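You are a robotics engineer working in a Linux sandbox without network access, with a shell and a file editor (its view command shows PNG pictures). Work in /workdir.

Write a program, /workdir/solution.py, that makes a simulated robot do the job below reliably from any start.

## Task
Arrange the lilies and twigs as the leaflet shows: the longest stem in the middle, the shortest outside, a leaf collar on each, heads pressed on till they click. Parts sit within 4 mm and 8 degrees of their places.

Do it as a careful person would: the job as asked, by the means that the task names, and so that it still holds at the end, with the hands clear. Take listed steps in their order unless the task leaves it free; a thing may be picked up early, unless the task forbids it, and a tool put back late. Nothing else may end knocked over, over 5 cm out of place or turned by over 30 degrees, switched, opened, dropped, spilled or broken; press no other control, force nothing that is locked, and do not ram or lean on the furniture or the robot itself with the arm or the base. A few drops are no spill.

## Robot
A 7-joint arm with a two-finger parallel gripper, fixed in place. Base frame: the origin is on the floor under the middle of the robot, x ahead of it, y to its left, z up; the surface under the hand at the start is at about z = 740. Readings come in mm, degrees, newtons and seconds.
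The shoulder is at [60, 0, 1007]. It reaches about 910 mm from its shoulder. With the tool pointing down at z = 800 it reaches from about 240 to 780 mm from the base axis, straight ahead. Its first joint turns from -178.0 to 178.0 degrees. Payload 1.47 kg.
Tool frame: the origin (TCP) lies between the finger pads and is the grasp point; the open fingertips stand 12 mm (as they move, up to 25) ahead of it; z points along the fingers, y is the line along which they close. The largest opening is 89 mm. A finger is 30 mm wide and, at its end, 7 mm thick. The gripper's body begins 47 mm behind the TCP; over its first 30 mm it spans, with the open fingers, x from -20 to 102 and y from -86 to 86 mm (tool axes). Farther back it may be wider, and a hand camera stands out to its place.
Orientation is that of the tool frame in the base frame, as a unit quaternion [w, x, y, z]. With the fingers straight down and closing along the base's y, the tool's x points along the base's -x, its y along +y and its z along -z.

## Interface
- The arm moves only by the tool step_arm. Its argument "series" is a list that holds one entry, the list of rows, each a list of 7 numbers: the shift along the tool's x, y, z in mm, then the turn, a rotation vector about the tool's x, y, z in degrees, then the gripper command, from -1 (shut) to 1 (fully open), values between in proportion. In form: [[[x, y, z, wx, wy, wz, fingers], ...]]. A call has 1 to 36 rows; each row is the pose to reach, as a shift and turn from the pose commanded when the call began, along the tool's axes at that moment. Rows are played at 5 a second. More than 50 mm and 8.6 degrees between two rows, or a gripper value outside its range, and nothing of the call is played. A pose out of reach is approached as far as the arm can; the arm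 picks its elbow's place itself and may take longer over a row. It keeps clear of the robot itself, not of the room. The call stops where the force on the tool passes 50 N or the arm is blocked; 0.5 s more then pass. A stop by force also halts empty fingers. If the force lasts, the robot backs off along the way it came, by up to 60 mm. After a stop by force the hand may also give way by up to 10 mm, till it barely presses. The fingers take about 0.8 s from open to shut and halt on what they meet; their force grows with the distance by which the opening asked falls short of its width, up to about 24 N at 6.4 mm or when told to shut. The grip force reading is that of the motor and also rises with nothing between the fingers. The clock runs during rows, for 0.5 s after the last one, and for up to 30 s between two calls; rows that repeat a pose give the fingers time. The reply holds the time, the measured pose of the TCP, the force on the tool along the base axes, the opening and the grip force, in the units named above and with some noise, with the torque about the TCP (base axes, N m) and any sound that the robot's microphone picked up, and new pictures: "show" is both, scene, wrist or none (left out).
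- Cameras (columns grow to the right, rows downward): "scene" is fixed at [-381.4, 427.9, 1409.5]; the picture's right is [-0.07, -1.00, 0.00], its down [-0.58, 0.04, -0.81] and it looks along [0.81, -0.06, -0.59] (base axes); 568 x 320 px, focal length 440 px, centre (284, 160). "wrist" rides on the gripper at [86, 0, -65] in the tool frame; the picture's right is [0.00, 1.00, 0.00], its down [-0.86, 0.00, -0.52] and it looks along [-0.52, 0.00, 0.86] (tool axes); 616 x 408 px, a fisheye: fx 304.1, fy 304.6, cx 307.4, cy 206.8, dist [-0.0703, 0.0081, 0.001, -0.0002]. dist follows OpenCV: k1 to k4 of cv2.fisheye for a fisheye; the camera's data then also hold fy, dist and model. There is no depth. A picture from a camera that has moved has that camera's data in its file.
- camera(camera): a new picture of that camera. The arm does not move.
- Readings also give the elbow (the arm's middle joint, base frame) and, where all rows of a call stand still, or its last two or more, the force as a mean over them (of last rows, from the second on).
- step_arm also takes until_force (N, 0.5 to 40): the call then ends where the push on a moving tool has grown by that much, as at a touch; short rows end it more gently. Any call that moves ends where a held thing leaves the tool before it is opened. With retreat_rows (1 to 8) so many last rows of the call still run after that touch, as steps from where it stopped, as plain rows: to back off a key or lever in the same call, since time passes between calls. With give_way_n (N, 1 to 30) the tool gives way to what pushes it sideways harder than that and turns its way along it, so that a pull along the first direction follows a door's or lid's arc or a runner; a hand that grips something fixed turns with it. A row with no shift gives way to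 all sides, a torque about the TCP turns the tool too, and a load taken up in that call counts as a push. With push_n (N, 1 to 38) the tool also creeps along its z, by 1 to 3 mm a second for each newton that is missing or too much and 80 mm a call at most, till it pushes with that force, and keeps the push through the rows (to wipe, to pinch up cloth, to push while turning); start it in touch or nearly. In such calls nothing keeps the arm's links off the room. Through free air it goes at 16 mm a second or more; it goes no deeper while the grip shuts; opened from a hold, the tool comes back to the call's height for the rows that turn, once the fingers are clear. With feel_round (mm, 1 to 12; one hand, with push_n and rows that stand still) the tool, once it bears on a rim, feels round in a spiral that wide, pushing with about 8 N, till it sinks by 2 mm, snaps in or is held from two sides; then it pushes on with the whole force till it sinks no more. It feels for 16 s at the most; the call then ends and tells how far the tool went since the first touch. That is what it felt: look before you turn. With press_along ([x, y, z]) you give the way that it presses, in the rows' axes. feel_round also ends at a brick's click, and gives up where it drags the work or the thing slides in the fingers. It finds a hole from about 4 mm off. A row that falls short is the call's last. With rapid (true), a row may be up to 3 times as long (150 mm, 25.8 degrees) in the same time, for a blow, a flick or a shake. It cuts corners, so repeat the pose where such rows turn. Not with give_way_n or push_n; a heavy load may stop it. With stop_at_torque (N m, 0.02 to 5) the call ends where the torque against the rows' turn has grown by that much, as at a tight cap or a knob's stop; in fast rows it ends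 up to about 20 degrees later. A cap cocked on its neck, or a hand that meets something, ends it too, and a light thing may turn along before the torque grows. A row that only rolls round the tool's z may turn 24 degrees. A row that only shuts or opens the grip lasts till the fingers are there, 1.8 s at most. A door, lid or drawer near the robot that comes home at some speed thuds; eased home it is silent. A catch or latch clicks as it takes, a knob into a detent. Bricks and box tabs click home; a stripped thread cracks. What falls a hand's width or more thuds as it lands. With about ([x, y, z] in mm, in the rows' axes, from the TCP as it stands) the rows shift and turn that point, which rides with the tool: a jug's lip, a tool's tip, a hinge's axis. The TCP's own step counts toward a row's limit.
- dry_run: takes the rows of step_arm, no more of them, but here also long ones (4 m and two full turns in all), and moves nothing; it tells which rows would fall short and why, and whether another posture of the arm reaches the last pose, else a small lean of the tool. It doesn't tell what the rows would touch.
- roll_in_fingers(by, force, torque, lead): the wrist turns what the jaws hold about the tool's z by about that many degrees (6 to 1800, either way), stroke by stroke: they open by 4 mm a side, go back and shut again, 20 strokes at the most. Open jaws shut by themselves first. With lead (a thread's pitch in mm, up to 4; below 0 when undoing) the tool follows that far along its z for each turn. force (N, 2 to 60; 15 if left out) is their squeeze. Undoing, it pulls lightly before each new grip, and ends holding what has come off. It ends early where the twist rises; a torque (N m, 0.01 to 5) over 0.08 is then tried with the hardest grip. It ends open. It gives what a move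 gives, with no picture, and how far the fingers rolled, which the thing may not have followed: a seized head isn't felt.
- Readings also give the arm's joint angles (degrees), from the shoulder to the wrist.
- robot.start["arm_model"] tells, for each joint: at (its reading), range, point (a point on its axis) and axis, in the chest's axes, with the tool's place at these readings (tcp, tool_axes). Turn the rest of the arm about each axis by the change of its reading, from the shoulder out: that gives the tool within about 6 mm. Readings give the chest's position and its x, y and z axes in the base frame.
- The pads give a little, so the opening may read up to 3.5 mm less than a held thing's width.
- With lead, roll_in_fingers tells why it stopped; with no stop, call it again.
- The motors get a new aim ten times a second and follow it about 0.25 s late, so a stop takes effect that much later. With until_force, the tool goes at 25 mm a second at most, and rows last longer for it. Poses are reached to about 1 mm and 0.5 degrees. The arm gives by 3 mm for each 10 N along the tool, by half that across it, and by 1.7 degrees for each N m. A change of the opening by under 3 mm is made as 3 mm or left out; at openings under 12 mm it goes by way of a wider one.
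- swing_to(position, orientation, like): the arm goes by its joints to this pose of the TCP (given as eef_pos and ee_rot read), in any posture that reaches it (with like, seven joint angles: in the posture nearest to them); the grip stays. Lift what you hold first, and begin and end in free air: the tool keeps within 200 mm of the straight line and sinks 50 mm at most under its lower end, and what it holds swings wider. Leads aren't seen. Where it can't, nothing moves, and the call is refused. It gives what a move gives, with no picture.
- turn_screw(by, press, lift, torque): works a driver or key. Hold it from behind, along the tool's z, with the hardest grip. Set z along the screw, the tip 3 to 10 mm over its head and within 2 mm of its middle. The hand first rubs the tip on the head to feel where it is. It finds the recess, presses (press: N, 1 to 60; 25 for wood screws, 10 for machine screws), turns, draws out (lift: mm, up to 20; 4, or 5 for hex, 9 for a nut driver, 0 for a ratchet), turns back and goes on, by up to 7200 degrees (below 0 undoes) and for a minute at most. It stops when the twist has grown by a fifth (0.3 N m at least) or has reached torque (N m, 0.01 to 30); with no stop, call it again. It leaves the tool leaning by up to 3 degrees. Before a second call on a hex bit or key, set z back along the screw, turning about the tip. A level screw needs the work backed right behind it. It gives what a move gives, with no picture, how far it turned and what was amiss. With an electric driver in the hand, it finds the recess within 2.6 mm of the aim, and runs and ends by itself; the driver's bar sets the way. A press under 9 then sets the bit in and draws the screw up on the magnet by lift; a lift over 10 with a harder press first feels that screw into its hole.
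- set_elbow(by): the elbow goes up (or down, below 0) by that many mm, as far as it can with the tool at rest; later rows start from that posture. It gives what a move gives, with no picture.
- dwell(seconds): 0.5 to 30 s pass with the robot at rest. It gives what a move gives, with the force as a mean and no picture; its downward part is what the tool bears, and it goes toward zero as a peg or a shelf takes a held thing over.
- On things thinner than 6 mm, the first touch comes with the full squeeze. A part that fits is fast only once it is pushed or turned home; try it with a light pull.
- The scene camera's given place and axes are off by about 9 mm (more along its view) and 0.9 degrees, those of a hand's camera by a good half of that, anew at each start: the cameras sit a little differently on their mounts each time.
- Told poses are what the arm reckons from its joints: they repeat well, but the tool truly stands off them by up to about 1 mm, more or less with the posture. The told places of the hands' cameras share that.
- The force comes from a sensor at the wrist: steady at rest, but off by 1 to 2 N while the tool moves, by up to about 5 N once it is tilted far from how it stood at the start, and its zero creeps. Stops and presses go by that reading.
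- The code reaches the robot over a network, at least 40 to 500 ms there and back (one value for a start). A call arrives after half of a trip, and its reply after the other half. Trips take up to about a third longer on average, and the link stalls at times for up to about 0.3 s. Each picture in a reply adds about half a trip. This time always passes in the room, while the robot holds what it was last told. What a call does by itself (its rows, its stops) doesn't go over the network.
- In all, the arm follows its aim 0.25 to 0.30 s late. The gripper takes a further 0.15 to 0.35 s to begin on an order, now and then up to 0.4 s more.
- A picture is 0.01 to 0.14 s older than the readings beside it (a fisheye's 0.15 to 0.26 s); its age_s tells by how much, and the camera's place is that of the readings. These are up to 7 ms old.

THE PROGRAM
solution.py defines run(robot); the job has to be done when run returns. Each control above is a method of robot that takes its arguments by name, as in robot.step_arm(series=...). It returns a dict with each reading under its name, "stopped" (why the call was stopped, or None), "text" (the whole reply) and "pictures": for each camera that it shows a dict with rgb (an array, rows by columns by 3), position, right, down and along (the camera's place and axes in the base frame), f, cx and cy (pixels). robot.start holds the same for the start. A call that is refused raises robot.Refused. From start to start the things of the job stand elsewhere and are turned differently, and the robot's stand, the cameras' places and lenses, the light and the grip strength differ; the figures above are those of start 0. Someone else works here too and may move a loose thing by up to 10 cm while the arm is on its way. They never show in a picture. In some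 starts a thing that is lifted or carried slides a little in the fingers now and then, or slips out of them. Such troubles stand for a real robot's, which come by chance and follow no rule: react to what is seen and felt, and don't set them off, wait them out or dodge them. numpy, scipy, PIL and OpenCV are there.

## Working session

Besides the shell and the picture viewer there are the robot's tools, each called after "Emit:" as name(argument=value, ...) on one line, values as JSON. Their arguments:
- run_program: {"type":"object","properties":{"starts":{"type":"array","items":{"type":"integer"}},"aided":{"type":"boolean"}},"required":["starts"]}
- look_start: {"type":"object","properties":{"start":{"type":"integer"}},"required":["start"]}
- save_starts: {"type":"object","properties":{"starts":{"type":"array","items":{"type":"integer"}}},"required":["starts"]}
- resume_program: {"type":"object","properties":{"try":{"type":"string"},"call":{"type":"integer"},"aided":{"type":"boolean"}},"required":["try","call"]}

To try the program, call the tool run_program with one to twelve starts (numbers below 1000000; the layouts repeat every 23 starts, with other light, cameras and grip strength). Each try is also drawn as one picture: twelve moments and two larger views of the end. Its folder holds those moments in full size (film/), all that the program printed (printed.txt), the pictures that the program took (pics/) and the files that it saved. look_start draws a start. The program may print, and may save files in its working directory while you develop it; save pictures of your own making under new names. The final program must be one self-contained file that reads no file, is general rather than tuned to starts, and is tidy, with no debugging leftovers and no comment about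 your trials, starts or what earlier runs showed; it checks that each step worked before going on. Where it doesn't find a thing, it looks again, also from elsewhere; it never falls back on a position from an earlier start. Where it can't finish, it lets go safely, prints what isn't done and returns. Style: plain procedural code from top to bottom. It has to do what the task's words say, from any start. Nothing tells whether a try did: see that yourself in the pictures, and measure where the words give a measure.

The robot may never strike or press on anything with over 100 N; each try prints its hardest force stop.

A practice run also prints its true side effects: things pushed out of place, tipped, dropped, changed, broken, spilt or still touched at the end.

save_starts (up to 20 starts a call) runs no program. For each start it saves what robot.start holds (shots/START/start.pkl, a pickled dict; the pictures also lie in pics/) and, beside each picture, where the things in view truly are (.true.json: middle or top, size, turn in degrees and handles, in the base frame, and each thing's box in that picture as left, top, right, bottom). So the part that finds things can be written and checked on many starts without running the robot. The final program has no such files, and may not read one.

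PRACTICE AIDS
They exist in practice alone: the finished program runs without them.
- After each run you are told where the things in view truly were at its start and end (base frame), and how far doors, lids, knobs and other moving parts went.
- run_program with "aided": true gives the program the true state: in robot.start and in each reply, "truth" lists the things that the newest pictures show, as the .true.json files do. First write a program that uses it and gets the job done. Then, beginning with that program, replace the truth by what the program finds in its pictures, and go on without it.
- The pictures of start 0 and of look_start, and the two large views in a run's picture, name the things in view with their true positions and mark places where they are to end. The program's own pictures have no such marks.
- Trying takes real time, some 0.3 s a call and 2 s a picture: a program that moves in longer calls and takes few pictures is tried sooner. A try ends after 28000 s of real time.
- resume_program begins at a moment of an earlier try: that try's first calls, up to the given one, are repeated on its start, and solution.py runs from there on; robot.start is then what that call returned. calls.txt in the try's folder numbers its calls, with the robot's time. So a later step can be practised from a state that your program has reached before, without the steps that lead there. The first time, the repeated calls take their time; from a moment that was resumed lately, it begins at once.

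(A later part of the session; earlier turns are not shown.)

```bash
cd /workdir && ls && wc -l src/*.py && cat src/p1.py src/p2.py
```

```text
build.py
dev
lg
mont.py
pics
runs
shots
solution.py
src
start0
tab.py
v
  273 src/p1.py
  280 src/p2.py
  205 src/p3.py
  262 src/p4.py
  344 src/p5.py
  220 src/p6.py
  339 src/p7.py
 1923 total
"""Arranges silk lilies and willow twigs in their stand, in the order of the leaflet.

Lengths are in mm and angles in degrees. A pose is a 4 x 4 matrix, in the base frame unless
said otherwise. A part's origin is the middle of its foot and its z runs along its axis.
"""
from functools import cache
from itertools import product

import cv2
import numpy as np
from numpy.linalg import inv, norm
from scipy.optimize import least_squares
from scipy.spatial import cKDTree
from scipy.spatial.transform import Rotation


class Record:
    """A bundle of named values."""

    def __init__(self, **values):
        vars(self).update(values)


class Trouble(Exception):
    """A step did not work out and has to be begun again from a fresh look."""


S = Record()    # what is known of the robot and the table; filled in by run()


# ---------------------------------------------------------------- geometry

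UP = np.array([0.0, 0.0, 1.0])


def unit(v):
    return v / (norm(v, axis=-1, keepdims=True) + 1e-9)


def vectors(x, y, z):
    return np.stack(np.broadcast_arrays(x, y, z), -1).astype(float)


def pose_of(position, axes=np.eye(3)):
    position, axes = np.asarray(position, float), np.asarray(axes, float)
    pose = np.zeros(np.broadcast_shapes(position.shape[:-1], axes.shape[:-2]) + (4, 4))
    pose[..., :3, :3], pose[..., :3, 3], pose[..., 3, 3] = axes, position, 1
    return pose


def shift(x=0, y=0, z=0):
    return pose_of(vectors(x, y, z))


def turn(x=0, y=0, z=0):
    """The rotation by this rotation vector."""
    vector = vectors(x, y, z)
    axes = Rotation.from_rotvec(vector.reshape(-1, 3), degrees=True).as_matrix()
    return pose_of(np.zeros(3), axes.reshape(vector.shape[:-1] + (3, 3)))


def hand_axes(heading, tilt):
    """The tool pointing down, its camera toward the heading, its fingers leaning that way by tilt."""
    return turn(z=heading) @ turn(y=np.negative(tilt)) @ turn(x=180)


def rotation_vector(pose):
    return Rotation.from_matrix(pose[..., :3, :3]).as_rotvec(degrees=True)


def apply(pose, points):
    """Points (n, 3) carried by one pose or by a stack of poses."""
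    return np.asarray(points) @ np.swapaxes(pose[..., :3, :3], -1, -2) + pose[..., None, :3, 3]


def point_of(pose, x=0, y=0, z=0):
    return pose[..., :3, :3] @ np.array([x, y, z], float) + pose[..., :3, 3]


def between(a, b, shares):
    """Poses on the straight way from a to b."""
    way = inv(a) @ b
    shares = np.asarray(shares, float)[:, None]
    return a @ pose_of(shares * way[:3, 3]) @ turn(*(shares * rotation_vector(way)).T)


def apart(a, b):
    """The distance and the angle between two poses."""
    way = inv(a) @ b
    return norm(way[..., :3, 3], axis=-1), norm(rotation_vector(way), axis=-1)


def bearing(v):
    return np.degrees(np.arctan2(v[..., 1], v[..., 0]))


def cos(angle):
    return np.cos(np.radians(angle))


def sin(angle):
    return np.sin(np.radians(angle))


def combinations(*values):
    """Every combination of the values, as one flat array for each argument."""
    return [a.ravel() for a in np.meshgrid(*values, indexing="ij")]


def ramp(value, zero, one):
    return np.clip((value - zero) / (one - zero), 0, 1)


# ---------------------------------------------------------------- the parts and the fixtures

TABLE, GREEN, PLANT, WHITE, YELLOW, BRASS, WOOD, BARK, THING, LIGHT = range(10)    # colour classes

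STEM_LENGTH = {"long": 150, "medium": 125, "short": 100}
TWIG_LENGTH = 209.5
BUD_HEIGHTS = np.array([71, 91, 107, 122, 140, 156, 172, 190, 206])
BUD_ANGLES = 137.5 * np.arange(9)
SOCKET_DEPTH, RACK_DEPTH = 27.5, 30
COLLAR_DROP = 52      # a collar rests this far under the top of its stem
HEAD_DEPTH = 12.5     # a head has clicked when the stem is this deep in it

# The sockets in the stand's frame: x and y of the mouth, then the lean toward x and toward y.
SOCKET_TABLE = [(-132, -22.3, -10, 0), (-66, -22.3, -5, 0), (0, -22.3, 0, 0), (66, -22.3, 5, 0),
                (132, -22.3, 10, 0), (-103, 30.3, -7, 7), (-35, 30.3, -3, 7), (35, 30.3, 3, 7),
                (103, 30.3, 7, 7)]
SOCKETS = [shift(x, y, 65.5) @ turn(-back, side) @ shift(z=-SOCKET_DEPTH)
           for x, y, side, back in SOCKET_TABLE]

# The fixtures' footprints (x and y from, x and y to), their heights, and the pegs of the board.
FOOTPRINTS = {"board": (-120, -140, 120, 140), "rack": (-82, -132, 82, 132),
              "stand": (-165, -52, 165, 52), "leaflet": (-210, 0, 210, 195)}
HEIGHTS = {"board": 12, "rack": 36, "stand": 42, "leaflet": 265}
PEGS = np.array([(x, y, 18) for x, ys in ((70, (-115, -57.5, 0, 57.5, 115)), (-10, (-95, 0, 95)),
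                                          (-95, (-47.5, 47.5))) for y in ys])

# The leaflet's steps: which part goes to which socket, and how it is turned there.
STEPS = [("twig", 5, 0), ("twig", 6, 0), ("twig", 7, 0), ("twig", 8, 0),
         ("long", 2, 0), ("medium", 1, 0), ("medium", 3, 0), ("short", 0, 0), ("short", 4, 0),
         ("collar", 0, 55), ("collar", 4, 125), ("collar", 1, 115), ("collar", 3, 65),
         ("collar", 2, 80),
         ("white", 0, 0), ("white", 4, 0), ("yellow", 1, 0), ("yellow", 3, 0), ("white", 2, 0)]
RODS, HEADS = ("twig", *STEM_LENGTH), ("white", "yellow")
NAMES = {"twig": "twig", **{kind: f"{kind} stem" for kind in STEM_LENGTH}, "collar": "leaf collar",
         **{kind: f"{kind} head" for kind in HEADS}}

# A shape is made of:
#   tubes: bodies of revolution (pose, h0, r0, h1, r1, colour, ends that show against others),
#   rims:  fixed edge points (points, outward directions, colour),
#   balls: spheres (x, y, z, radius) that fill it,
#   patches: convex pieces (corners, colour), for telling what hides what.


def balls_along(profile, pitch=5):
    heights, radii = np.transpose(profile)
    h = np.linspace(heights[0], heights[-1], int(np.ptp(heights) / pitch) + 2)
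    return np.column_stack([0 * h, 0 * h, h, np.interp(h, heights, radii)])


def blade(profile, angles):
    """The edges, their outward directions, the ribs and the strips of leaves round the axis.

    The profile lists radius, height and half width from the root to the tip."""
    r, h, w = np.transpose(profile)
    tip = unit(vectors(r[-1] - r[-2], 0, h[-1] - h[-2]))
    edge = np.vstack([vectors(r, w, h)[:-1], vectors(r, -w, h)[:-1], [[r[-1], 0, h[-1]]]])
    out = np.vstack([[[0, 1, 0]] * (len(r) - 1), [[0, -1, 0]] * (len(r) - 1), [tip]])
    spins = turn(z=angles)
    strips = np.stack([vectors(r, side * w, h)[k:len(r) - 1 + k] for k in (0, 1) for side in (1, -1)], 1)
    return *[apply(spins, p).reshape(-1, 3) for p in (edge, out, vectors(r, 0, h)[:-1])], [
        apply(spin, strip) for spin in spins for strip in strips]


def patches_of(tubes, strips, colour):
    angle = np.arange(0, 360, 30)
    ring = vectors(cos(angle), sin(angle), 0)
    return [(np.vstack([r0 * ring + h0 * UP, r1 * ring + h1 * UP]), shade)
            for _, h0, r0, h1, r1, shade, _ in tubes] + [(strip, colour) for strip in strips]


def stem_shape(length):
    bead = length - 53
    return Record(tubes=[(np.eye(4), 0, 3, length, 3, GREEN, (0, 1)),
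                         (np.eye(4), bead - 2.8, 5.3, bead - 1.2, 5.3, GREEN, (0, 1))], rims=[],
                  balls=np.vstack([balls_along([(3, 3), (length - 2, 3)]), [0, 0, bead - 2, 5.5]]),
                  middle=length / 2, band=2)


def twig_shape():
    buds = vectors(4.8 * cos(BUD_ANGLES), 4.8 * sin(BUD_ANGLES), BUD_HEIGHTS)
    return Record(tubes=[(np.eye(4), 0, 3, TWIG_LENGTH, 2.2, BARK, (0, 1))], rims=[], buds=buds,
                  balls=np.vstack([balls_along([(3, 3), (TWIG_LENGTH - 1, 2.3)]),
                                   np.column_stack([buds, np.full(9, 3.2)])]),
                  middle=TWIG_LENGTH / 2, band=2)


def collar_shape():
    leaf = [(12, 13.7, 5.2), (17, 20, 7.1), (22, 24, 7.3), (27, 27, 6.7), (32, 28.4, 5.3),
            (37, 28.8, 3.2), (41.4, 28.2, 0)]
    edge, out, rib, strips = blade(leaf, [0, 180])
    tubes, fill = [(np.eye(4), 0, 7, 15, 7, GREEN, (0, 1))], np.vstack([edge * [1, 0.7, 1], rib])
    return Record(tubes=tubes, rims=[(edge, out, GREEN)], patches=patches_of(tubes, strips, GREEN),
                  balls=np.vstack([balls_along([(6, 7), (9, 7)]),
                                   np.column_stack([fill, np.full(len(fill), 2)])]),
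                  middle=12, band=2)


def head_shape(colour):
    petal = [(17, 51, 7.8), (19, 56, 8), (22.5, 60, 5.8), (27.4, 61.3, 0)]
    edge, out, rib, strips = blade(petal, np.arange(0, 360, 60))
    tubes = [(np.eye(4), 0, 6.75, 18, 6.75, GREEN, (0,)), (np.eye(4), 18, 7.4, 30.6, 13.4, PLANT, ()),
             (np.eye(4), 30.6, 13.4, 50, 17.9, colour, ())]
    fill = np.vstack([edge, rib])
    return Record(tubes=tubes, rims=[(edge, out, colour)], patches=patches_of(tubes, strips, colour),
                  balls=np.vstack([balls_along([(5, 6.75), (17, 6.75), (31, 12.5), (46, 16.5)]),
                                   np.column_stack([fill, np.full(len(fill), 1.5)])]),
                  middle=30, band=2)


def block_shape(length, width, height, colour, corner=0):
    """A block on the table, known by its upright sides."""
    x, y = np.linspace(-1, 1, 14) * (length / 2 - corner - 4), np.linspace(-1, 1, 10) * (
        width / 2 - corner - 4)
    edge = np.vstack([vectors(x, width / 2, 0), vectors(x, -width / 2, 0),
                      vectors(length / 2, y, 0), vectors(-length / 2, y, 0)])
    out = np.repeat([[0, 1, 0], [0, -1, 0], [1, 0, 0], [-1, 0, 0]], [14, 14, 10, 10], axis=0)
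    return Record(tubes=[], rims=[], sides=(edge, out, colour),
                  size=np.array([length, width, height]), middle=0, band=7)


def sockets_shape():
    """Brass tubes, each with a bright lip round a dark hole."""
    angle = np.arange(0, 360, 30)
    ring = vectors(cos(angle), sin(angle), 0)
    lip, out = np.vstack([7 * ring, 4 * ring]) + SOCKET_DEPTH * UP, np.vstack([ring, -ring])
    return Record(tubes=[(socket, 8, 6.3, 23, 6.3, BRASS, ()) for socket in SOCKETS],
                  rims=[(apply(socket, lip), out, LIGHT) for socket in SOCKETS], middle=0, band=1.4)


def stand_shape():
    shape = block_shape(330, 105, 35, WOOD, corner=25)
    shape.tubes = [(socket, 8, 6.3, 25, 6.3, BRASS, ()) for socket in SOCKETS]
    return shape


def leaflet_shape():
    """The leaflet's origin is the middle of its front edge; its face leans back along y."""
    x, rise = np.linspace(-200, 200, 20), np.linspace(10, 250, 12)
    edge = np.vstack([vectors(x, 0, 1), vectors(210, 0.6 * rise, rise),
                      vectors(-210, 0.6 * rise, rise)])
    out = np.repeat([[0, -1, 0], [1, 0, 0], [-1, 0, 0]], [20, 12, 12], axis=0)
    return Record(tubes=[], rims=[(edge, out, THING)], middle=0, band=8)


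SHAPES = {"twig": twig_shape(), "collar": collar_shape(), "white": head_shape(WHITE),
          "yellow": head_shape(YELLOW), "stand": stand_shape(), "leaflet": leaflet_shape(),
          "sockets": sockets_shape(),
          "board": block_shape(240, 280, 12, WOOD), "rack": block_shape(165, 265, 36, WOOD),
          **{name: stem_shape(length) for name, length in STEM_LENGTH.items()}}


@cache
def sunk_shape(kind):
    """What shows of a rod whose foot is in the rack or in a socket."""
    shape, (frame, _, *rest, _) = SHAPES[kind], SHAPES[kind].tubes[0]
    return Record(**{**vars(shape), "tubes": [(frame, RACK_DEPTH + 3, *rest, (1,)), *shape.tubes[1:]]})


def shape_at(kind, pose):
    return sunk_shape(kind) if kind in RODS and pose[2, 2] > 0.9 else SHAPES[kind]


# ---------------------------------------------------------------- pictures

def chroma(rgb):
    """Log ratios of red and of blue to green, and the brightness."""
    light = cv2.GaussianBlur(rgb.astype(np.float32), (0, 0), 0.6) + 5
    red, green, blue = np.moveaxis(np.log(light), -1, 0)
    return red - green, blue - green, light.mean(-1)


def colour_cast(pictures):
    """How the camera tints white, judged by the blue table top, the bluest large thing in view."""
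    u, v, light = np.hstack([np.array(chroma(picture["rgb"]))[:, :250:3, 60:-60:3].reshape(3, -1)
                             for picture in pictures])
    u, v = u[light > 50], v[light > 50]
    top = v - u > np.percentile(v - u, 75)
    return np.median(u[top]) + 0.12, np.median(v[top]) - 0.13


def matte(rgb, core):
    """A map of pure pixels, widened by the share that the mixed pixels round them have of it."""
    weight = cv2.GaussianBlur(core ** 2, (0, 0), 1.3)[..., None] + 1e-4
    pure = cv2.GaussianBlur(rgb * core[..., None] ** 2, (0, 0), 1.3) / weight
    near = cv2.dilate(core, cv2.getStructuringElement(cv2.MORPH_ELLIPSE, (5, 5)))
    off = norm(rgb - pure, axis=-1) * (near > 0.05)
    return np.maximum(core, ramp(near, 0.2, 0.7) * ramp(off / (cv2.dilate(off, np.ones((5, 5))) + 1), 0.8, 0.1))


def colour_maps(rgb, cast):
    """For each colour class, how much each pixel belongs to it."""
    u, v, light = chroma(rgb)
    u, v, rgb = u - cast[0], v - cast[1], rgb.astype(np.float32)
    warm = u - v
    around = cv2.morphologyEx(light, cv2.MORPH_CLOSE, np.ones((27, 27)))
    maps = np.empty((10,) + u.shape, np.float32)
    maps[TABLE] = ramp(-warm, 0.05, 0.15) * ramp(u, -0.3, -0.23)
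    maps[THING] = 1 - maps[TABLE]
    near_green = cv2.dilate(ramp(np.minimum(-u, -v), 0.03, 0.14), np.ones((5, 5)))
    maps[GREEN] = ramp(-1.5 * u - v, 0.12, 0.5) * near_green
    maps[PLANT] = matte(rgb, ramp(np.minimum(0.07 - u, -0.16 - v), 0, 0.12))
    maps[WHITE] = (ramp(warm, -0.19, -0.08) * ramp(warm, 0.32, 0.17) * ramp(v, -0.3, -0.18)
                   * ramp(light / np.median(light), 0.35, 0.55))
    maps[YELLOW] = matte(rgb, ramp(-v, 0.45, 0.65) * ramp(u, -0.15, 0))
    maps[BRASS] = ramp(-v, 0.22, 0.45) * ramp(u, -0.08, 0.04)
    maps[WOOD] = ramp(warm, 0.04, 0.22) * ramp(v, -0.65, -0.5) * ramp(u, -0.05, 0.03)
    maps[BARK] = ramp(light / around, 0.85, 0.55) * ramp(u, -0.08, 0.04)
    maps[LIGHT] = ramp(light / np.median(light), 0.3, 1.6)
    return maps


def to_pixels(lens, points):
    """Pixel columns and rows of points given in the camera's frame."""
    x, y, z = np.moveaxis(np.asarray(points, np.float32), -1, 0)
    r = np.hypot(x, y) + 1e-6
    angle = np.minimum(np.arctan2(r, z), 1.5)
    k, a2 = [float(c) for c in lens["dist"]], angle * angle
    scale = angle * (1 + a2 * (k[0] + a2 * (k[1] + a2 * (k[2] + a2 * k[3])))) / r
    return (float(lens["f"]) * x * scale + float(lens["cx"]),
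            float(lens["fy"]) * y * scale + float(lens["cy"]))


def to_rays(lens, pixels):
    """Directions of the fisheye's pixels in the camera's frame."""
    flat = (pixels - [lens["cx"], lens["cy"]]) / [lens["f"], lens["fy"]]
    bent = angle = norm(flat, axis=1)
    for _ in range(10):
        angle = bent / np.polyval([*lens["dist"][::-1], 1], angle * angle)
    return np.column_stack([unit(flat) * np.sin(angle)[:, None], np.cos(angle)])


def told_eye(picture):
    axes = np.column_stack([picture["right"], picture["down"], picture["along"]])
    return pose_of(picture["position"], Rotation.from_matrix(axes).as_matrix())


def eye_of(view):
    return view.told @ S.mount


def blank_out(view, hulls):
    """The view with the convex hulls of these point sets (base frame) marked as unknown."""
    mask = np.zeros(view.maps.shape[1:], np.uint8)
    for points in hulls:
        pixels = np.stack(to_pixels(view.lens, apply(inv(eye_of(view)), points)), -1)
        cv2.fillConvexPoly(mask, cv2.convexHull(np.round(pixels).astype(np.int32)), 1)
    hidden = cv2.dilate(mask, np.ones((5, 5))) > 0
    return Record(**{**vars(view), "maps": np.where(hidden, np.float32(np.nan), view.maps)})


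def hand_view(picture, gap):
    """A picture of the hand's camera, with its rim and the hand itself marked as unknown."""
    maps = colour_maps(picture["rgb"], S.cast)
    row, column = np.indices(maps.shape[1:])
    rim = np.hypot(column - picture["cx"], row - picture["cy"]) > 0.48 * maps.shape[2]
    maps[:, rim] = maps[:, [0, -1]] = np.nan
    view = Record(lens=picture, told=told_eye(picture), maps=maps)
    view.tool = view.told @ inv(S.camera)
    low, high = hand_boxes(gap)
    return blank_out(view, [apply(view.tool, box_points(a, b))
                            for a, b in zip(low[:-CAMERA_BOXES], high[:-CAMERA_BOXES])])


def sample(view, points, colours):
    """How much the view shows these colours at points (m, n, 3) of the camera's frame."""
    count, height, width = view.maps.shape
    column, row = to_pixels(view.lens, points)
    row = np.clip(row, 0, height - 1) + np.float32(height) * np.asarray(colours, np.float32)
    stack = view.maps.reshape(count * height, width)
    return np.vstack([cv2.remap(stack, column[k:k + 30000], row[k:k + 30000], cv2.INTER_LINEAR,
                                borderValue=np.nan) for k in range(0, len(row), 30000)])


def seen_colour(views, points, colours, unseen=0.0):
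    """The mean over the views, nearer ones counting more, at points (m, n, 3) of the base frame."""
    total = weight = 0
    for view in views:
        local = apply(inv(eye_of(view)).astype(np.float32), points.astype(np.float32))
        value = sample(view, local, colours)
        near = np.where(np.isnan(value), 0, (400 / norm(local, axis=-1)) ** 3)
        total, weight = total + near * np.nan_to_num(value), weight + near
    return (total + 0.02 * unseen) / (weight + 0.02)


def calibrate(pictures):
    """How the hand's camera truly sits, from features that several of its pictures share."""
    sift, matcher = cv2.SIFT_create(contrastThreshold=0.02), cv2.BFMatcher()
    features = []
    for picture in pictures:
        keys, codes = sift.detectAndCompute(cv2.cvtColor(picture["rgb"], cv2.COLOR_RGB2GRAY), None)
        features.append((np.array([key.pt for key in keys]) - 0.25, codes))
    told, matches = np.array([told_eye(picture) for picture in pictures]), []
    for i, j in zip(*np.triu_indices(len(pictures), 1)):
        for best, second in matcher.knnMatch(features[i][1], features[j][1], k=2):
            a, b = features[i][0][best.queryIdx], features[j][0][best.trainIdx]
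            if best.distance < 0.7 * second.distance and norm(a - b) > 5:
                matches.append((i, j, *a, *b))
    matches = np.array(matches)
    first, second = matches[:, :2].astype(int).T
    rays = to_rays(pictures[0], matches[:, 2:4]), to_rays(pictures[0], matches[:, 4:])

    def misses(error):
        eyes = told @ shift(*error[:3]) @ turn(*error[3:])
        a, b = [np.einsum("nij,nj->ni", eyes[k, :3, :3], r) for k, r in zip((first, second), rays)]
        base = eyes[second, :3, 3] - eyes[first, :3, 3]
        na, nb = np.cross(base, a), np.cross(base, b)
        miss = pictures[0]["f"] * (na * b).sum(1) / np.sqrt((na ** 2 + nb ** 2).sum(1) + 1e-6)
        return np.r_[miss, error / [50, 50, 50, 5, 5, 5]]

    error = np.zeros(6)
    for scale in (3, 1, 0.3):
        error = least_squares(misses, error, loss="cauchy", f_scale=scale).x
    return shift(*error[:3]) @ turn(*error[3:])


# ---------------------------------------------------------------- fitting shapes to pictures

def tube_outline(tube, eye):
    """Points on the outline of a body of revolution seen from the eye, and their normals."""
    frame, h0, r0, h1, r1, colour, ends = tube
    x, y, z = apply(inv(frame), [eye])[0]
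    reach, slope = np.hypot(x, y) + 1e-6, (r1 - r0) / (h1 - h0)
    share = np.linspace(0.06, 0.94, max(2, int(np.sqrt(h1 - h0) * 1.3)))
    h, r = np.tile(h0 + share * (h1 - h0), 2), np.tile(r0 + share * (r1 - r0), 2)
    graze = np.degrees(np.arccos(np.clip((r + slope * (z - h)) / reach, -1, 1)))
    angle, lift = graze * np.repeat([1, -1], len(share)), np.full(len(h), -slope)
    for end in ends:
        he, re, sign = (h1, r1, 1) if end else (h0, r0, -1)
        half = np.linspace(-70, 70, 7) + (180 if (z - he) * sign > 0 else 0)
        h, r = np.r_[h, np.full(7, he)], np.r_[r, np.full(7, re)]
        angle, lift = np.r_[angle, half], np.r_[lift, sign * np.abs(cos(half))]
    angle = angle + np.degrees(np.arctan2(y, x))
    return (apply(frame, vectors(r * cos(angle), r * sin(angle), h)),
            vectors(cos(angle), sin(angle), lift) @ frame[:3, :3].T, colour)


def own_colours(shape, eye, points):
    """The colour that the shape itself shows at these points, seen from the eye; TABLE beside it."""
    sight = shape.middle * UP - eye
    across = np.linalg.svd(sight[None])[2][1:].T

    def pixels(p):
        flat = (p - eye) @ across * (sight @ sight / ((p - eye) @ sight))[:, None]
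        return np.clip(np.round(3 * flat + 160), 0, 319).astype(np.int32)

    canvas = np.full((320, 320), TABLE, np.uint8)
    corners = np.split(pixels(np.vstack([patch for patch, _ in shape.patches])),
                       np.cumsum([len(patch) for patch, _ in shape.patches]))
    for k in np.argsort(-norm([patch.mean(0) - eye for patch, _ in shape.patches], axis=1)):
        cv2.fillConvexPoly(canvas, cv2.convexHull(corners[k]), shape.patches[k][1])
    return canvas.T[tuple(pixels(points).T)]


def outline(shape, eye, band=None):
    """Pairs of points just inside and just outside the shape's outline, seen from the eye.

    Gives the inner and outer points, their colours, and which of them lie on the round body."""
    pieces = [tube_outline(tube, eye) for tube in shape.tubes]
    on_body = sum(len(piece[0]) for piece in pieces) if hasattr(shape, "balls") else 0
    pieces += shape.rims
    if hasattr(shape, "sides"):
        edge, out, colour = shape.sides
        far = ((eye - edge) * out).sum(1, keepdims=True) < 0
        pieces.append((edge + far * shape.size[2] * UP, out, colour))
    if hasattr(shape, "buds"):
        buds = shape.buds[(unit(eye - shape.buds) * unit(shape.buds * [1, 1, 0])).sum(1) > -0.1]
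        for out in (UP, -UP, unit(np.cross(buds, UP)), unit(np.cross(UP, buds))):
            pieces.append((buds + out * [2.6, 2.6, 4.8], out + 0 * buds, WHITE))
    points, out = [np.vstack([piece[k] for piece in pieces]) for k in (0, 1)]
    colours = np.concatenate([np.full(len(piece[0]), piece[2]) for piece in pieces])
    sight = unit(points - eye)
    out = unit(out - sight * (out * sight).sum(1, keepdims=True))
    fine = np.minimum(norm(points - eye, axis=1, keepdims=True) / 250, shape.band)
    bands = [band] if band else [fine, shape.band]
    offsets, points = np.vstack([out * b for b in bands]), np.vstack([points] * len(bands))
    pairs = (points - offsets, points + offsets, np.tile(colours, len(bands)),
             np.tile(np.arange(len(colours)) < on_body, len(bands)))
    if not hasattr(shape, "patches"):
        return pairs
    inside, outside = own_colours(shape, eye, np.vstack(pairs[:2])).reshape(2, -1)
    return [values[(inside == pairs[2]) & (outside == TABLE)] for values in pairs]


def contrast(shape, view, poses, unspun, about, band=None):
    """For each pose, how well the outline parts the colours, pair by pair; NaN where unseen."""
    to_eye = inv(eye_of(view))
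    inner, outer, colours, on_body = outline(shape, inv(to_eye @ about)[:3, 3], band)
    result = np.empty((len(poses), len(colours)), np.float32)
    for chosen, frames in ((on_body, unspun), (~on_body, poses)):
        if chosen.any():
            frames = (to_eye @ frames).astype(np.float32)
            a, b = [sample(view, apply(frames, p[chosen].astype(np.float32)), colours[chosen])
                    for p in (inner, outer)]
            result[:, chosen] = a - 0.85 * b
    return result


def match(shape, pose, views):
    """How well the shape shows at this pose, from 0 to 1, and the share of it that is in view."""
    values = np.concatenate([[np.nan]] + [contrast(shape, view, pose[None], pose[None], pose)[0]
                                          for view in views])
    seen = ~np.isnan(values)
    return values[seen].sum() / (seen.sum() + 1), seen.mean()


def fit(shape, pose, views, spread, rounds=16, band=None, pivot=None, trust=0.0005):
    """The pose nearby at which the shape fits the views best, by an evolving cloud of trials.

    spread gives the uncertainty along and about the pivot's x, y and z; zero holds that fixed."""
    random, spread = np.random.default_rng(0), np.array(spread, float)
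    pivot = shift(z=shape.middle) if pivot is None else pivot
    mean, cover = np.zeros(6), np.eye(6)
    rank = np.log(20.5) - np.log(np.arange(1, 21))
    rank /= rank.sum()

    def poses_at(steps):
        x, y, z, a, b, c = (steps * spread).T
        unspun = pose @ pivot @ shift(x, y, z) @ turn(a, b) @ inv(pivot)
        return unspun @ turn(z=c), unspun

    for _ in range(rounds):
        steps = mean + random.standard_normal((120, 6)) @ np.linalg.cholesky(cover).T
        steps[0] = mean
        poses, unspun = poses_at(steps)
        unspun = unspun @ turn(z=mean[5] * spread[5])
        values = np.hstack([contrast(shape, view, poses, unspun, poses[0], band) for view in views])
        usual = np.nansum(values) / (np.isfinite(values).sum() + 1)
        score = np.nansum(values - usual, 1) / (np.isfinite(values[0]).sum() + 10)
        score -= trust * (steps ** 2).sum(1)
        best = steps[np.argsort(-score)[:20]] - mean
        cover = 0.3 * cover + 0.7 * (best.T * rank) @ best + 1e-6 * np.eye(6)
        mean = mean + rank @ best
    return poses_at(mean)[0]


def best_views(views, point, count):
    """The views that show the point, the nearest first."""
    shown = [(norm(eye_of(view)[:3, 3] - point), k) for k, view in enumerate(views)
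             if not np.isnan(sample(view, apply(inv(eye_of(view)), [[point]]), [TABLE])[0, 0])]
    return [views[k] for _, k in sorted(shown)[:count]]
```

```bash
cd /workdir && cat src/p3.py src/p4.py
```

```text
# ---------------------------------------------------------------- the hand and what is in its way

FULL_GAP = 88.8
CAMERA_BOXES = 3


def fingertip(gap):
    """How far the fingertips stand ahead of the TCP at this opening."""
    return np.interp(gap, [0, 20, 40, 56, 70, 80, 88.8], [24.4, 24.1, 22.5, 20.3, 17.3, 14.3, 11])


def hand_boxes(gap):
    """The low and high corners of boxes that fill the hand; the camera's boxes come last."""
    tip, side = fingertip(gap), gap / 2
    finger = [(-15, side, tip - 15, 15, side + 6.5, tip),
              (-15, side, tip - 37, 15, side + 11.5, tip - 15),
              (-15, side + 2, tip - 52, 15, side + 20, tip - 36),
              (-16, 8, -47, 16, min(side + 34, 70), tip - 48),
              (-16, 8, -80, 16, min(side + 48, 86), -40)]
    boxes = finger + [(x0, -y1, z0, x1, -y0, z1) for x0, y0, z0, x1, y1, z1 in finger]
    boxes += [(-20, -50, -85, 20, 50, -47), (-42, -50, -150, 38, 50, -85),
              (76, -13, -86, 103, 13, -58), (55, -10, -112, 92, 10, -80),
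              (30, -10, -140, 68, 10, -100)]
    boxes = np.array(boxes, np.float32)
    return boxes[:, :3], boxes[:, 3:]


def box_points(low, high):
    """The corners of a box and the middles of its edges and faces."""
    return vectors(*combinations(*np.linspace(low, high, 3).T))


def moved_balls(pose, balls, grow=0.0):
    return np.column_stack([apply(pose, balls[:, :3]), balls[:, 3] + grow])


@cache
def fixture_balls(name):
    """Spheres along a fixture's upper edges and in its pegs or sockets."""
    x0, y0, x1, y1 = FOOTPRINTS[name]
    top = HEIGHTS[name] - 2
    corners = vectors([x0, x1, x1, x0, x0], [y0, y0, y1, y1, y0], top)
    if name == "leaflet":
        corners = vectors([x0, x0, x1, x1], [0, 0.6 * top, 0.6 * top, 0], [0, top, top, 0])
    edges = np.vstack([np.linspace(a, b, int(norm(b - a) / 10))
                       for a, b in zip(corners, corners[1:])])
    balls = [np.column_stack([edges, np.full(len(edges), 2)])]
    if name == "board":
        balls.append(np.column_stack([PEGS, np.full(len(PEGS), 4.5)]))
    if name == "stand":
        balls += [moved_balls(socket, balls_along([(8, 8.5), (21, 8.5)])) for socket in SOCKETS]
    return np.vstack(balls)


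def obstacles(target=None):
    """Spheres for all that stands on the table, with a margin round all but the target."""
    balls = [moved_balls(pose, fixture_balls(name)) for name, pose in S.fixtures.items()]
    balls += [moved_balls(place_of(part), SHAPES[part.kind].balls, 1.5)
              for part in S.parts if part is not target]
    return np.vstack([np.zeros((0, 4))] + balls)


def solid_distance(points):
    """About how far the points are from the table, the fixtures' bodies and the walls."""
    distance = np.minimum(points[..., 2] - S.floor, depth_in(S.outline, points, walls_only=True))
    for name, pose in S.fixtures.items():
        x, y, z = np.moveaxis(apply(inv(pose).astype(points.dtype), points), -1, 0)
        x0, y0, x1, y1 = FOOTPRINTS[name]
        front = (0.6 * z - y) / 1.17 - 5 if name == "leaflet" else y0 - y
        beside = np.maximum(np.maximum(x0 - x, x - x1), np.maximum(front, y - y1)) - 1.5
        distance = np.minimum(distance, np.maximum(beside, z - HEIGHTS[name]))
    return distance


def ball_distance(poses, gap, balls):
    """For each pose of the tool, how far the hand is from the nearest of the spheres."""
    local = apply(inv(poses), balls[:, :3]).astype(np.float32)
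    low, high = hand_boxes(gap)
    pose, ball = np.nonzero((np.abs(local - [30, 0, -62]) < [125, 135, 140]).all(-1))
    outside = np.abs(local[pose, ball][:, None] - (low + high) / 2) - (high - low) / 2
    distance = np.full(len(poses), 45.0)
    np.minimum.at(distance, pose, norm(np.maximum(outside, 0), axis=-1).min(1) - balls[ball, 3])
    return distance


def spheres_distance(centres, radii, balls):
    """For each set of spheres (m, n, 3), how far it is from the solids and from other spheres."""
    distance = solid_distance(centres) - radii
    if len(balls):
        reach, nearest = cKDTree(balls[:, :3]).query(centres)
        distance = np.minimum(distance, reach - balls[nearest, 3] - radii)
    return distance.min(-1)


def hand_distance(poses, gap):
    """For each pose of the tool, how far the hand is from the solids."""
    points = np.vstack([box_points(*box) for box in zip(*hand_boxes(gap))]).astype(np.float32)
    return solid_distance(apply(poses.astype(np.float32), points)).min(-1)


def load_distance(poses, load, balls):
    """For each pose of the tool, how far the part in it is from everything else."""
    held = moved_balls(load.in_hand, SHAPES[load.kind].balls)
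    return spheres_distance(apply(poses, held[:, :3]), held[:, 3], balls)


def clearance(poses, gap=None):
    """For each pose of the tool, how far the hand and what it holds are from everything else."""
    balls, gap = obstacles(), S.gap if gap is None else gap
    distance = np.minimum(ball_distance(poses, gap, balls), hand_distance(poses, gap))
    return np.minimum(distance, load_distance(poses, S.load, balls)) if S.load else distance


def line(a, b, pitch=8):
    """Poses close together on the straight way from a to b."""
    distance, angle = apart(a, b)
    return between(a, b, np.linspace(0, 1, int((distance + 3 * angle) / pitch) + 2))


# ---------------------------------------------------------------- the arm's postures

def arm_model(start):
    model = start["arm_model"]
    chest = pose_of(start["chest position"], np.transpose(start["chest axes"]))
    axes = unit(np.array(model["axis"]) @ chest[:3, :3].T)
    tool = chest @ pose_of(model["tcp"], np.transpose(model["tool_axes"]))
    tool[:3, :3] = Rotation.from_matrix(tool[:3, :3]).as_matrix()
    return Record(at=np.array(model["at"]), limits=np.transpose(model["range"]), axes=axes,
                  points=apply(chest, model["point"]), tool=tool,
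                  crosses=np.cross(np.eye(3), axes[:, None]))


def forward(joints):
    """For postures (n, 7): the tool's poses, and a point on each joint's axis and its direction."""
    angles = (joints - S.arm.at)[..., None, None]
    spins = np.eye(3) + sin(angles) * S.arm.crosses + (1 - cos(angles)) * (S.arm.crosses @ S.arm.crosses)
    spin, offset, points, axes = np.eye(3)[None], np.zeros((len(joints), 3)), [], []
    for k, point in enumerate(S.arm.points):
        points.append(spin @ point + offset)
        spin = spin @ spins[:, k]
        axes.append(spin @ S.arm.axes[k])
        offset = points[-1] - spin @ point
    return pose_of(offset, spin) @ S.arm.tool, np.stack(points, 1), np.stack(axes, 1)


def solve(poses, joints, rounds=20):
    """The postures near the given ones that reach the poses, and whether each does."""
    low, high = S.arm.limits + [[7], [-7]]
    joints = np.broadcast_to(joints, (len(poses), 7))
    for _ in range(rounds):
        tools, points, axes = forward(joints)
        error = np.hstack([poses[:, :3, 3] - tools[:, :3, 3], 200 * np.radians(
            rotation_vector(poses[:, :3, :3] @ tools[:, :3, :3].transpose(0, 2, 1)))])
        effect = np.concatenate([np.cross(axes, tools[:, None, :3, 3] - points), 200 * axes], 2)
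        for _ in range(2):
            change = (effect @ np.linalg.solve(effect.transpose(0, 2, 1) @ effect + 100 * np.eye(6),
                                               error[..., None]))[..., 0]
            stuck = ((joints <= low) & (change < 0)) | ((joints >= high) & (change > 0))
            effect = effect * ~stuck[..., None]
        change = np.degrees(change)
        change *= np.minimum(1, 25 / (np.abs(change).max(1, keepdims=True) + 1e-9))
        joints = np.clip(joints + change, low, high)
    return joints, norm(error, axis=1) < 0.5


def arm_distance(joints):
    """For each posture, how far the arm's links are from everything on the table."""
    tools, points, _ = forward(joints)
    flange, back = points[:, 6], tools[:, :3, 2]
    knots = np.stack([flange - 25 * back, flange - 97 * back, points[:, 5], points[:, 3]], 1)
    centres = np.concatenate([np.linspace(knots[:, k], knots[:, k + 1], count, axis=1)
                              for k, count in enumerate((3, 3, 9))], 1)
    return spheres_distance(centres, np.repeat([46, 52, 60], [3, 3, 9]), obstacles())


def strain(joints):
    """How awkward postures are: twisted, stretched, folded back or near a joint's limit."""
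    margin = np.minimum(joints - S.arm.limits[0], S.arm.limits[1] - joints)
    return (0.2 * np.abs(joints[:, 2]) + 0.1 * np.abs(joints[:, 4]) + 0.03 * np.abs(joints[:, 6])
            + 1.5 * np.maximum(0, 28 - margin).sum(1) + 2 * np.maximum(0, -38 - joints[:, 1])
            + 1.5 * np.maximum(0, joints[:, 3] - 135))


def best_postures(stops):
    """For each series of poses (m, k, 4, 4): a posture at its first pose from which the others are
    reached in turn, and its cost; the cost is infinite where there is none."""
    twist, wrist = combinations([0, -45, 45], np.arange(4))
    seeds = np.zeros((len(stops), len(twist), 7)) + [0, 10, 0, 85, 0, 0, 0]
    seeds[..., 0] = bearing(stops[:, :1, :3, 3].reshape(-1, 1, 3) - S.arm.points[0]) - 0.5 * twist
    seeds[..., 2], seeds[..., 4:6] = twist, np.array([(0, 75), (80, 70), (-80, 70), (0, -10)])[wrist]
    seeds, stops = seeds.reshape(-1, 7), np.repeat(stops, len(twist), 0)
    seeds[:, 6] = bearing((inv(forward(seeds)[0]) @ stops[:, 0])[:, :3, 0])
    first, reached = solve(stops[:, 0], seeds, 25)
    cost, joints = np.where(reached, 0.0, np.inf), first.copy()
    for k in range(stops.shape[1]):
        live = np.isfinite(cost)
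        if live.any():
            after, reached = solve(stops[live, k], joints[live], 8)
            fine = reached & (np.abs(after - joints[live]).max(1) < 45) & (arm_distance(after) > 5)
            cost[live] = np.maximum(cost[live], np.where(fine, strain(after), np.inf))
            joints[live] = after
    best = cost.reshape(-1, len(twist)).argmin(1) + np.arange(0, len(cost), len(twist))
    return first[best], cost[best]


# ---------------------------------------------------------------- finding things

GOOD_MATCH = {"collar": 0.52, **dict.fromkeys(HEADS, 0.42), **dict.fromkeys(RODS, 0.38)}
FAIR_MATCH, POOR_MATCH = 0.32, 0.19


def level_grid(centre, radius, pitch, height):
    steps = np.arange(-radius, radius + 1, pitch)
    return vectors(centre[0] + steps[None], centre[1] + steps[:, None], height)


def in_rectangle(points, rectangle, margin=0):
    x0, y0, x1, y1 = np.add(rectangle, [-margin, -margin, margin, margin])
    x, y = points[..., 0], points[..., 1]
    return (x > x0) & (x < x1) & (y > y0) & (y < y1)


def over_fixture(name, points, margin=0):
    return in_rectangle(apply(inv(S.fixtures[name]), points), FOOTPRINTS[name], margin)


def depth_in(polygon, points, walls_only=False):
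    """How far inside a convex polygon the points lie, seen from above.

    Only edges that the robot stands well inside of can have a wall along them."""
    inward = unit((np.roll(polygon, -1, 0) - polygon)[:, ::-1] * [-1, 1])
    base = -(inward * polygon).sum(1)
    chosen = base > (300 if walls_only else -np.inf)
    return (points[..., :2] @ inward[chosen].T + base[chosen]).min(-1, initial=1000)


def hull_of(points):
    hull = cv2.convexHull(np.ascontiguousarray(points[:, :2], np.float32))
    return cv2.approxPolyDP(hull, 8, True)[:, 0].astype(float)


def find_table(views):
    """The outline of the table top."""
    grid = level_grid((400, 0), 1200, 10, S.table)
    top = (seen_colour(views, grid, TABLE) > 0.7) & (norm(grid[..., :2], axis=-1) > 170)
    top = cv2.morphologyEx(top.astype(np.uint8), cv2.MORPH_OPEN, np.ones((3, 3)))
    count, labels = cv2.connectedComponents(cv2.dilate(top, np.ones((11, 11))))
    if count < 2:
        raise Trouble("the table was not seen")
    return hull_of(grid[(labels == np.bincount(labels[top > 0]).argmax()) & (top > 0)])


def support_height(points):
    """The height of what lies under these points."""
    height = np.full(points.shape[:-1], float(S.table))
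    for name in set(S.fixtures) - {"leaflet"}:
        height[over_fixture(name, points)] = S.table + HEIGHTS[name]
    return height


def find_fixture(name, views, centre, radius):
    """The pose of the board, the rack, the stand or the leaflet, or None."""
    colour, rise, box = {"board": (WOOD, 12, FOOTPRINTS[name]), "rack": (WOOD, 30, FOOTPRINTS[name]),
                         "stand": (THING, 30, FOOTPRINTS[name]),
                         "leaflet": (THING, 0, (-210, 0, 210, 70))}[name]
    grid = level_grid(centre, radius + 240, 6, S.table + rise)
    shown = seen_colour(views, grid, colour, unseen=0.4) - 0.4
    shown[depth_in(S.outline, grid) < 10] = -0.2
    for other in set(S.fixtures) - {name}:
        shown[over_fixture(other, grid, 8)] = -0.2
    cells, best = level_grid((0, 0), 240, 6, 0), (-np.inf, None)
    for yaw in range(0, 360 if name == "leaflet" else 180, 5):
        local = apply(turn(z=-yaw), cells)
        inside = in_rectangle(local, box)
        band = in_rectangle(local, box, 24) & ~inside
        if name == "leaflet":
            band &= local[..., 1] < box[3]
        score = cv2.filter2D(shown, -1, inside / inside.sum() - band / band.sum())[40:-40, 40:-40]
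        if score.max() > best[0]:
            x, y, _ = grid[40:-40, 40:-40].reshape(-1, 3)[score.argmax()]
            best = score.max(), shift(x, y, S.table) @ turn(z=yaw)
    views = best_views(views, best[1][:3, 3], 6)
    if not views:
        return None
    poses = [fit(SHAPES[name], best[1] @ turn(z=flip), views, (5, 5, 0, 0, 0, 2))
             for flip in ((0, 180) if name in ("stand", "board") else (0,))]
    scores = np.array([match(SHAPES[name], pose, views)[0] for pose in poses])
    if scores.max() < 0.4:
        return None
    if name == "board":
        pegs = PEGS[:, None] + vectors(*combinations([-2, 0, 2], [-2, 0, 2], [-2]))
        scores = [np.median(seen_colour(views, apply(pose, pegs), BARK).max(1)) for pose in poses]
    return poses[np.argmax(scores)]


def place_of(part):
    """The pose of a part; one that is in place rides with the stand."""
    return part.pose if part.step is None else S.fixtures["stand"] @ part.pose


def middle_of(part):
    return point_of(place_of(part), z=SHAPES[part.kind].middle)


def hull_points(kind, pose):
    balls = SHAPES[kind].balls
    return apply(pose, (balls[:, None, :3] + balls[:, None, 3:] * np.vstack(
        [np.eye(3), -np.eye(3)])).reshape(-1, 3))


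def without(views, parts):
    """The views with these parts marked as unknown."""
    return [blank_out(view, [hull_points(part.kind, place_of(part)) for part in parts])
            for view in views]


def pieces_of(kind, pose):
    """Convex point sets that together cover a part closely."""
    if kind in RODS:
        return [hull_points(kind, pose)]
    return [apply(pose, patch) for patch, _ in SHAPES[kind].patches]


def can_rest(kind, pose):
    """Whether a part could lie like this: on something, and not sunk into it."""
    balls = moved_balls(pose, SHAPES[kind].balls)
    height = (balls[:, 2] - balls[:, 3] - support_height(balls[:, :3])).min()
    standing = shape_at(kind, pose) is not SHAPES[kind]
    return standing or -8 < height < (100 if over_fixture("stand", balls[:, :3], 30).any() else 20)


def refit(kind, pose, views, spread=3.0, lean=6.0):
    """The pose of a part that is roughly known, and how well it matches there."""
    shape, slide, trust = shape_at(kind, pose), 1, 0.0005
    if shape is not SHAPES[kind] and over_fixture("rack", pose[None, :3, 3])[0]:
        x, y, _ = point_of(pose, z=shape.middle + 15)
        pose = shift(x, y, S.table + HEIGHTS["rack"] - RACK_DEPTH) @ turn(z=bearing(pose[:3, 0]))
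        slide, lean = 0, 0.6
    elif kind in RODS:
        lean /= 3
    if spread > 1.5:
        spin = 0 if kind in RODS else 12
        pose = fit(shape, pose, views, (spread, spread, spread * slide, lean, lean, spin), 7, band=3)
        spread, lean = 1.5, lean / 2 if slide else lean
    if kind == "twig":
        pose = max(pose @ turn(z=np.arange(0, 360, 15)), key=lambda p: match(shape, p, views)[0])
    spin = 0 if kind in STEM_LENGTH else 8
    pose = fit(shape, pose, views, (spread, spread, spread * slide, lean, lean, spin), 12,
               trust=trust if slide else 0.003)
    return pose, match(shape, pose, views)[0]


def resting_axes(kind, upright):
    """The ways in which a part may be turned where it rests."""
    if kind in RODS and upright:
        return np.eye(4)[None]
    if kind in RODS:
        yaw, tilt = combinations(np.arange(0, 360, 5), [78, 90, 102])
        return turn(z=yaw) @ turn(y=tilt)
    if kind == "collar" and upright:
        return turn(z=np.arange(0, 180, 15))
    if kind == "collar":
        yaw, roll, tilt = combinations(np.arange(0, 360, 20), [-18, 0, 18], [85, 160])
        return turn(z=yaw) @ turn(y=roll) @ turn(x=tilt)
    yaw, tilt = combinations(np.arange(0, 360, 15), [60, 76])
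    axes = np.vstack([turn(z=yaw) @ turn(y=tilt), turn(x=[0, 180])])
    return np.vstack([axes, axes @ turn(z=30)])


def identify(kind, upright, colour, spot, views):
    """The best pose for a part of this kind that shows this colour at this spot, and its match."""
    shape, steps = shape_at(kind, resting_axes(kind, upright)[0]), np.arange(-2, 3)
    if kind in RODS:
        along = [RACK_DEPTH + 35] if upright else np.arange(0, 2 * shape.middle, 5)
        offsets = shift(*combinations([-2, 0, 2], [-2, 0, 2], along))
    elif colour == GREEN:
        offsets = shift(*combinations(2.5 * steps, 2.5 * steps, 8 + 2.5 * steps))
    else:
        offsets = shift(*combinations(4 * steps, 4 * steps, 44 + 4 * steps))
    trials = []
    for rest in pose_of(spot) @ resting_axes(kind, upright):
        poses = rest @ inv(offsets)
        about = poses[len(poses) // 2]
        score = sum(np.nansum(contrast(shape, view, poses, poses, about, 2.5) - 0.25, 1)
                    for view in views[:4])
        trials.append((score.max(), poses[score.argmax()]))
    trials.sort(key=lambda trial: -trial[0])
    return max((refit(kind, pose, views) for _, pose in trials[:2]), key=lambda result: result[1])


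def stem_kind(spot, views):
    """Which of the stems stands at this spot over the rack, by the height at which green ends."""
    def step_at_top(kind):
        top = S.table + HEIGHTS["rack"] - RACK_DEPTH + STEM_LENGTH[kind]
        points = vectors(spot[0], spot[1], top + np.array([[-15, -10, -5, 7, 11, 15]]))
        return sum(np.nan_to_num(sample(view, apply(inv(eye_of(view)), points), [GREEN] * 6)
                                 @ [1, 1, 1, -1, -1, -1])[0] for view in views)
    return max(STEM_LENGTH, key=step_at_top)


def missing(kind):
    known = S.parts + [S.load] * bool(S.load)
    return sum(step[0] == kind for step in STEPS) - sum(part.kind == kind for part in known)


# What is searched for, the plainest first: kinds, upright, colour, heights, and the blob's size.
SEARCHES = [(("twig",), True, BARK, (12, 25, 35, 52, 68), 1.5),
            (tuple(STEM_LENGTH), True, GREEN, (12, 25, 35, 45, 58), 1.5),
            (("yellow",), False, YELLOW, (18, 30, 46), 10), (("white",), False, WHITE, (18, 30, 46), 10),
            (("collar",), True, GREEN, (8,), 3), (("white",), False, GREEN, (8,), 3),
            (("collar",), False, GREEN, (8,), 3),
            (("twig",), False, BARK, (5,), 1.5),
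            *[((kind,), False, GREEN, (4,), 1.5) for kind in STEM_LENGTH]]


def blobs(views, grid, wanted, colour, rises, size):
    """How much a blob of this colour and size stands out over each cell, and at what height."""
    shown = np.zeros(grid.shape[:2] + (len(rises),), np.float32)
    cells = cv2.dilate(wanted.astype(np.uint8), np.ones((25, 25))) > 0
    shown[cells] = seen_colour(views, grid[cells][:, None] + np.outer(rises, UP), colour)
    if colour in (WHITE, YELLOW):
        shown = cv2.morphologyEx(shown, cv2.MORPH_CLOSE, np.ones((7, 7)))
    shown = cv2.GaussianBlur(shown, (0, 0), size / 3) - cv2.GaussianBlur(shown, (0, 0), 8 + size / 3)
    shown = shown.reshape(grid.shape[:2] + (-1,)) * wanted[..., None]
    if colour in (WHITE, YELLOW):
        return shown.max(-1), np.array(rises)[shown.argmax(-1)]
    return shown.mean(-1), np.full(wanted.shape, rises[len(rises) // 2])


def find_parts(views, centre, radius):
    """Searches the views round this place for all parts whose whereabouts are not known."""
    grid = level_grid(centre, radius + 40, 3, 0)
    grid[..., 2] = support_height(grid)
    wanted = (depth_in(S.outline, grid) > -10) & (norm((grid - centre)[..., :2], axis=-1) < radius)
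    wanted &= ~over_fixture("leaflet", grid) & (norm(grid[..., :2], axis=-1) < 980)
    views, doubtful = without(views, S.parts), []
    for kinds, upright, colour, rises, size in SEARCHES:
        cells = wanted & over_fixture("rack", grid) if upright and kinds[0] in RODS else wanted
        if not any(map(missing, kinds)) or not cells.any():
            continue
        shown, height = blobs(views, grid, cells, colour, rises, size)
        failures = 0
        while any(map(missing, kinds)) and shown.max() > 0.25 and failures < 6:
            cell = np.unravel_index(shown.argmax(), shown.shape)
            spot = grid[cell] + height[cell] * UP
            shown[norm(grid - grid[cell], axis=-1) < 10 + 2 * size] = 0
            near = best_views(views, spot, 5)
            if not near or seen_colour(views, spot + size * np.eye(3)[None], colour).max() < 0.3:
                continue
            kind = stem_kind(spot, best_views(views, spot, 8)) if len(kinds) > 1 else kinds[0]
            pose, score = identify(kind, upright, colour, spot, near)
            log('  found', kind, upright, spot, '%.2f' % score, pose[:3, 2])  #D
            score *= can_rest(kind, pose)
            part = Record(kind=kind, pose=pose, step=None, failures=0, tried=[], score=score)
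            if score > GOOD_MATCH[kind] and missing(kind):
                S.parts.append(part)
                views = without(views, [part])
            else:
                doubtful.append(part)
                failures += 1
    for part in sorted(doubtful, key=lambda part: -part.score):
        score, seen = match(shape_at(part.kind, part.pose), part.pose, best_views(views, middle_of(part), 5))
        if missing(part.kind) and min(score, part.score) > FAIR_MATCH and seen > 0.3:
            S.parts.append(part)
            views = without(views, [part])
```

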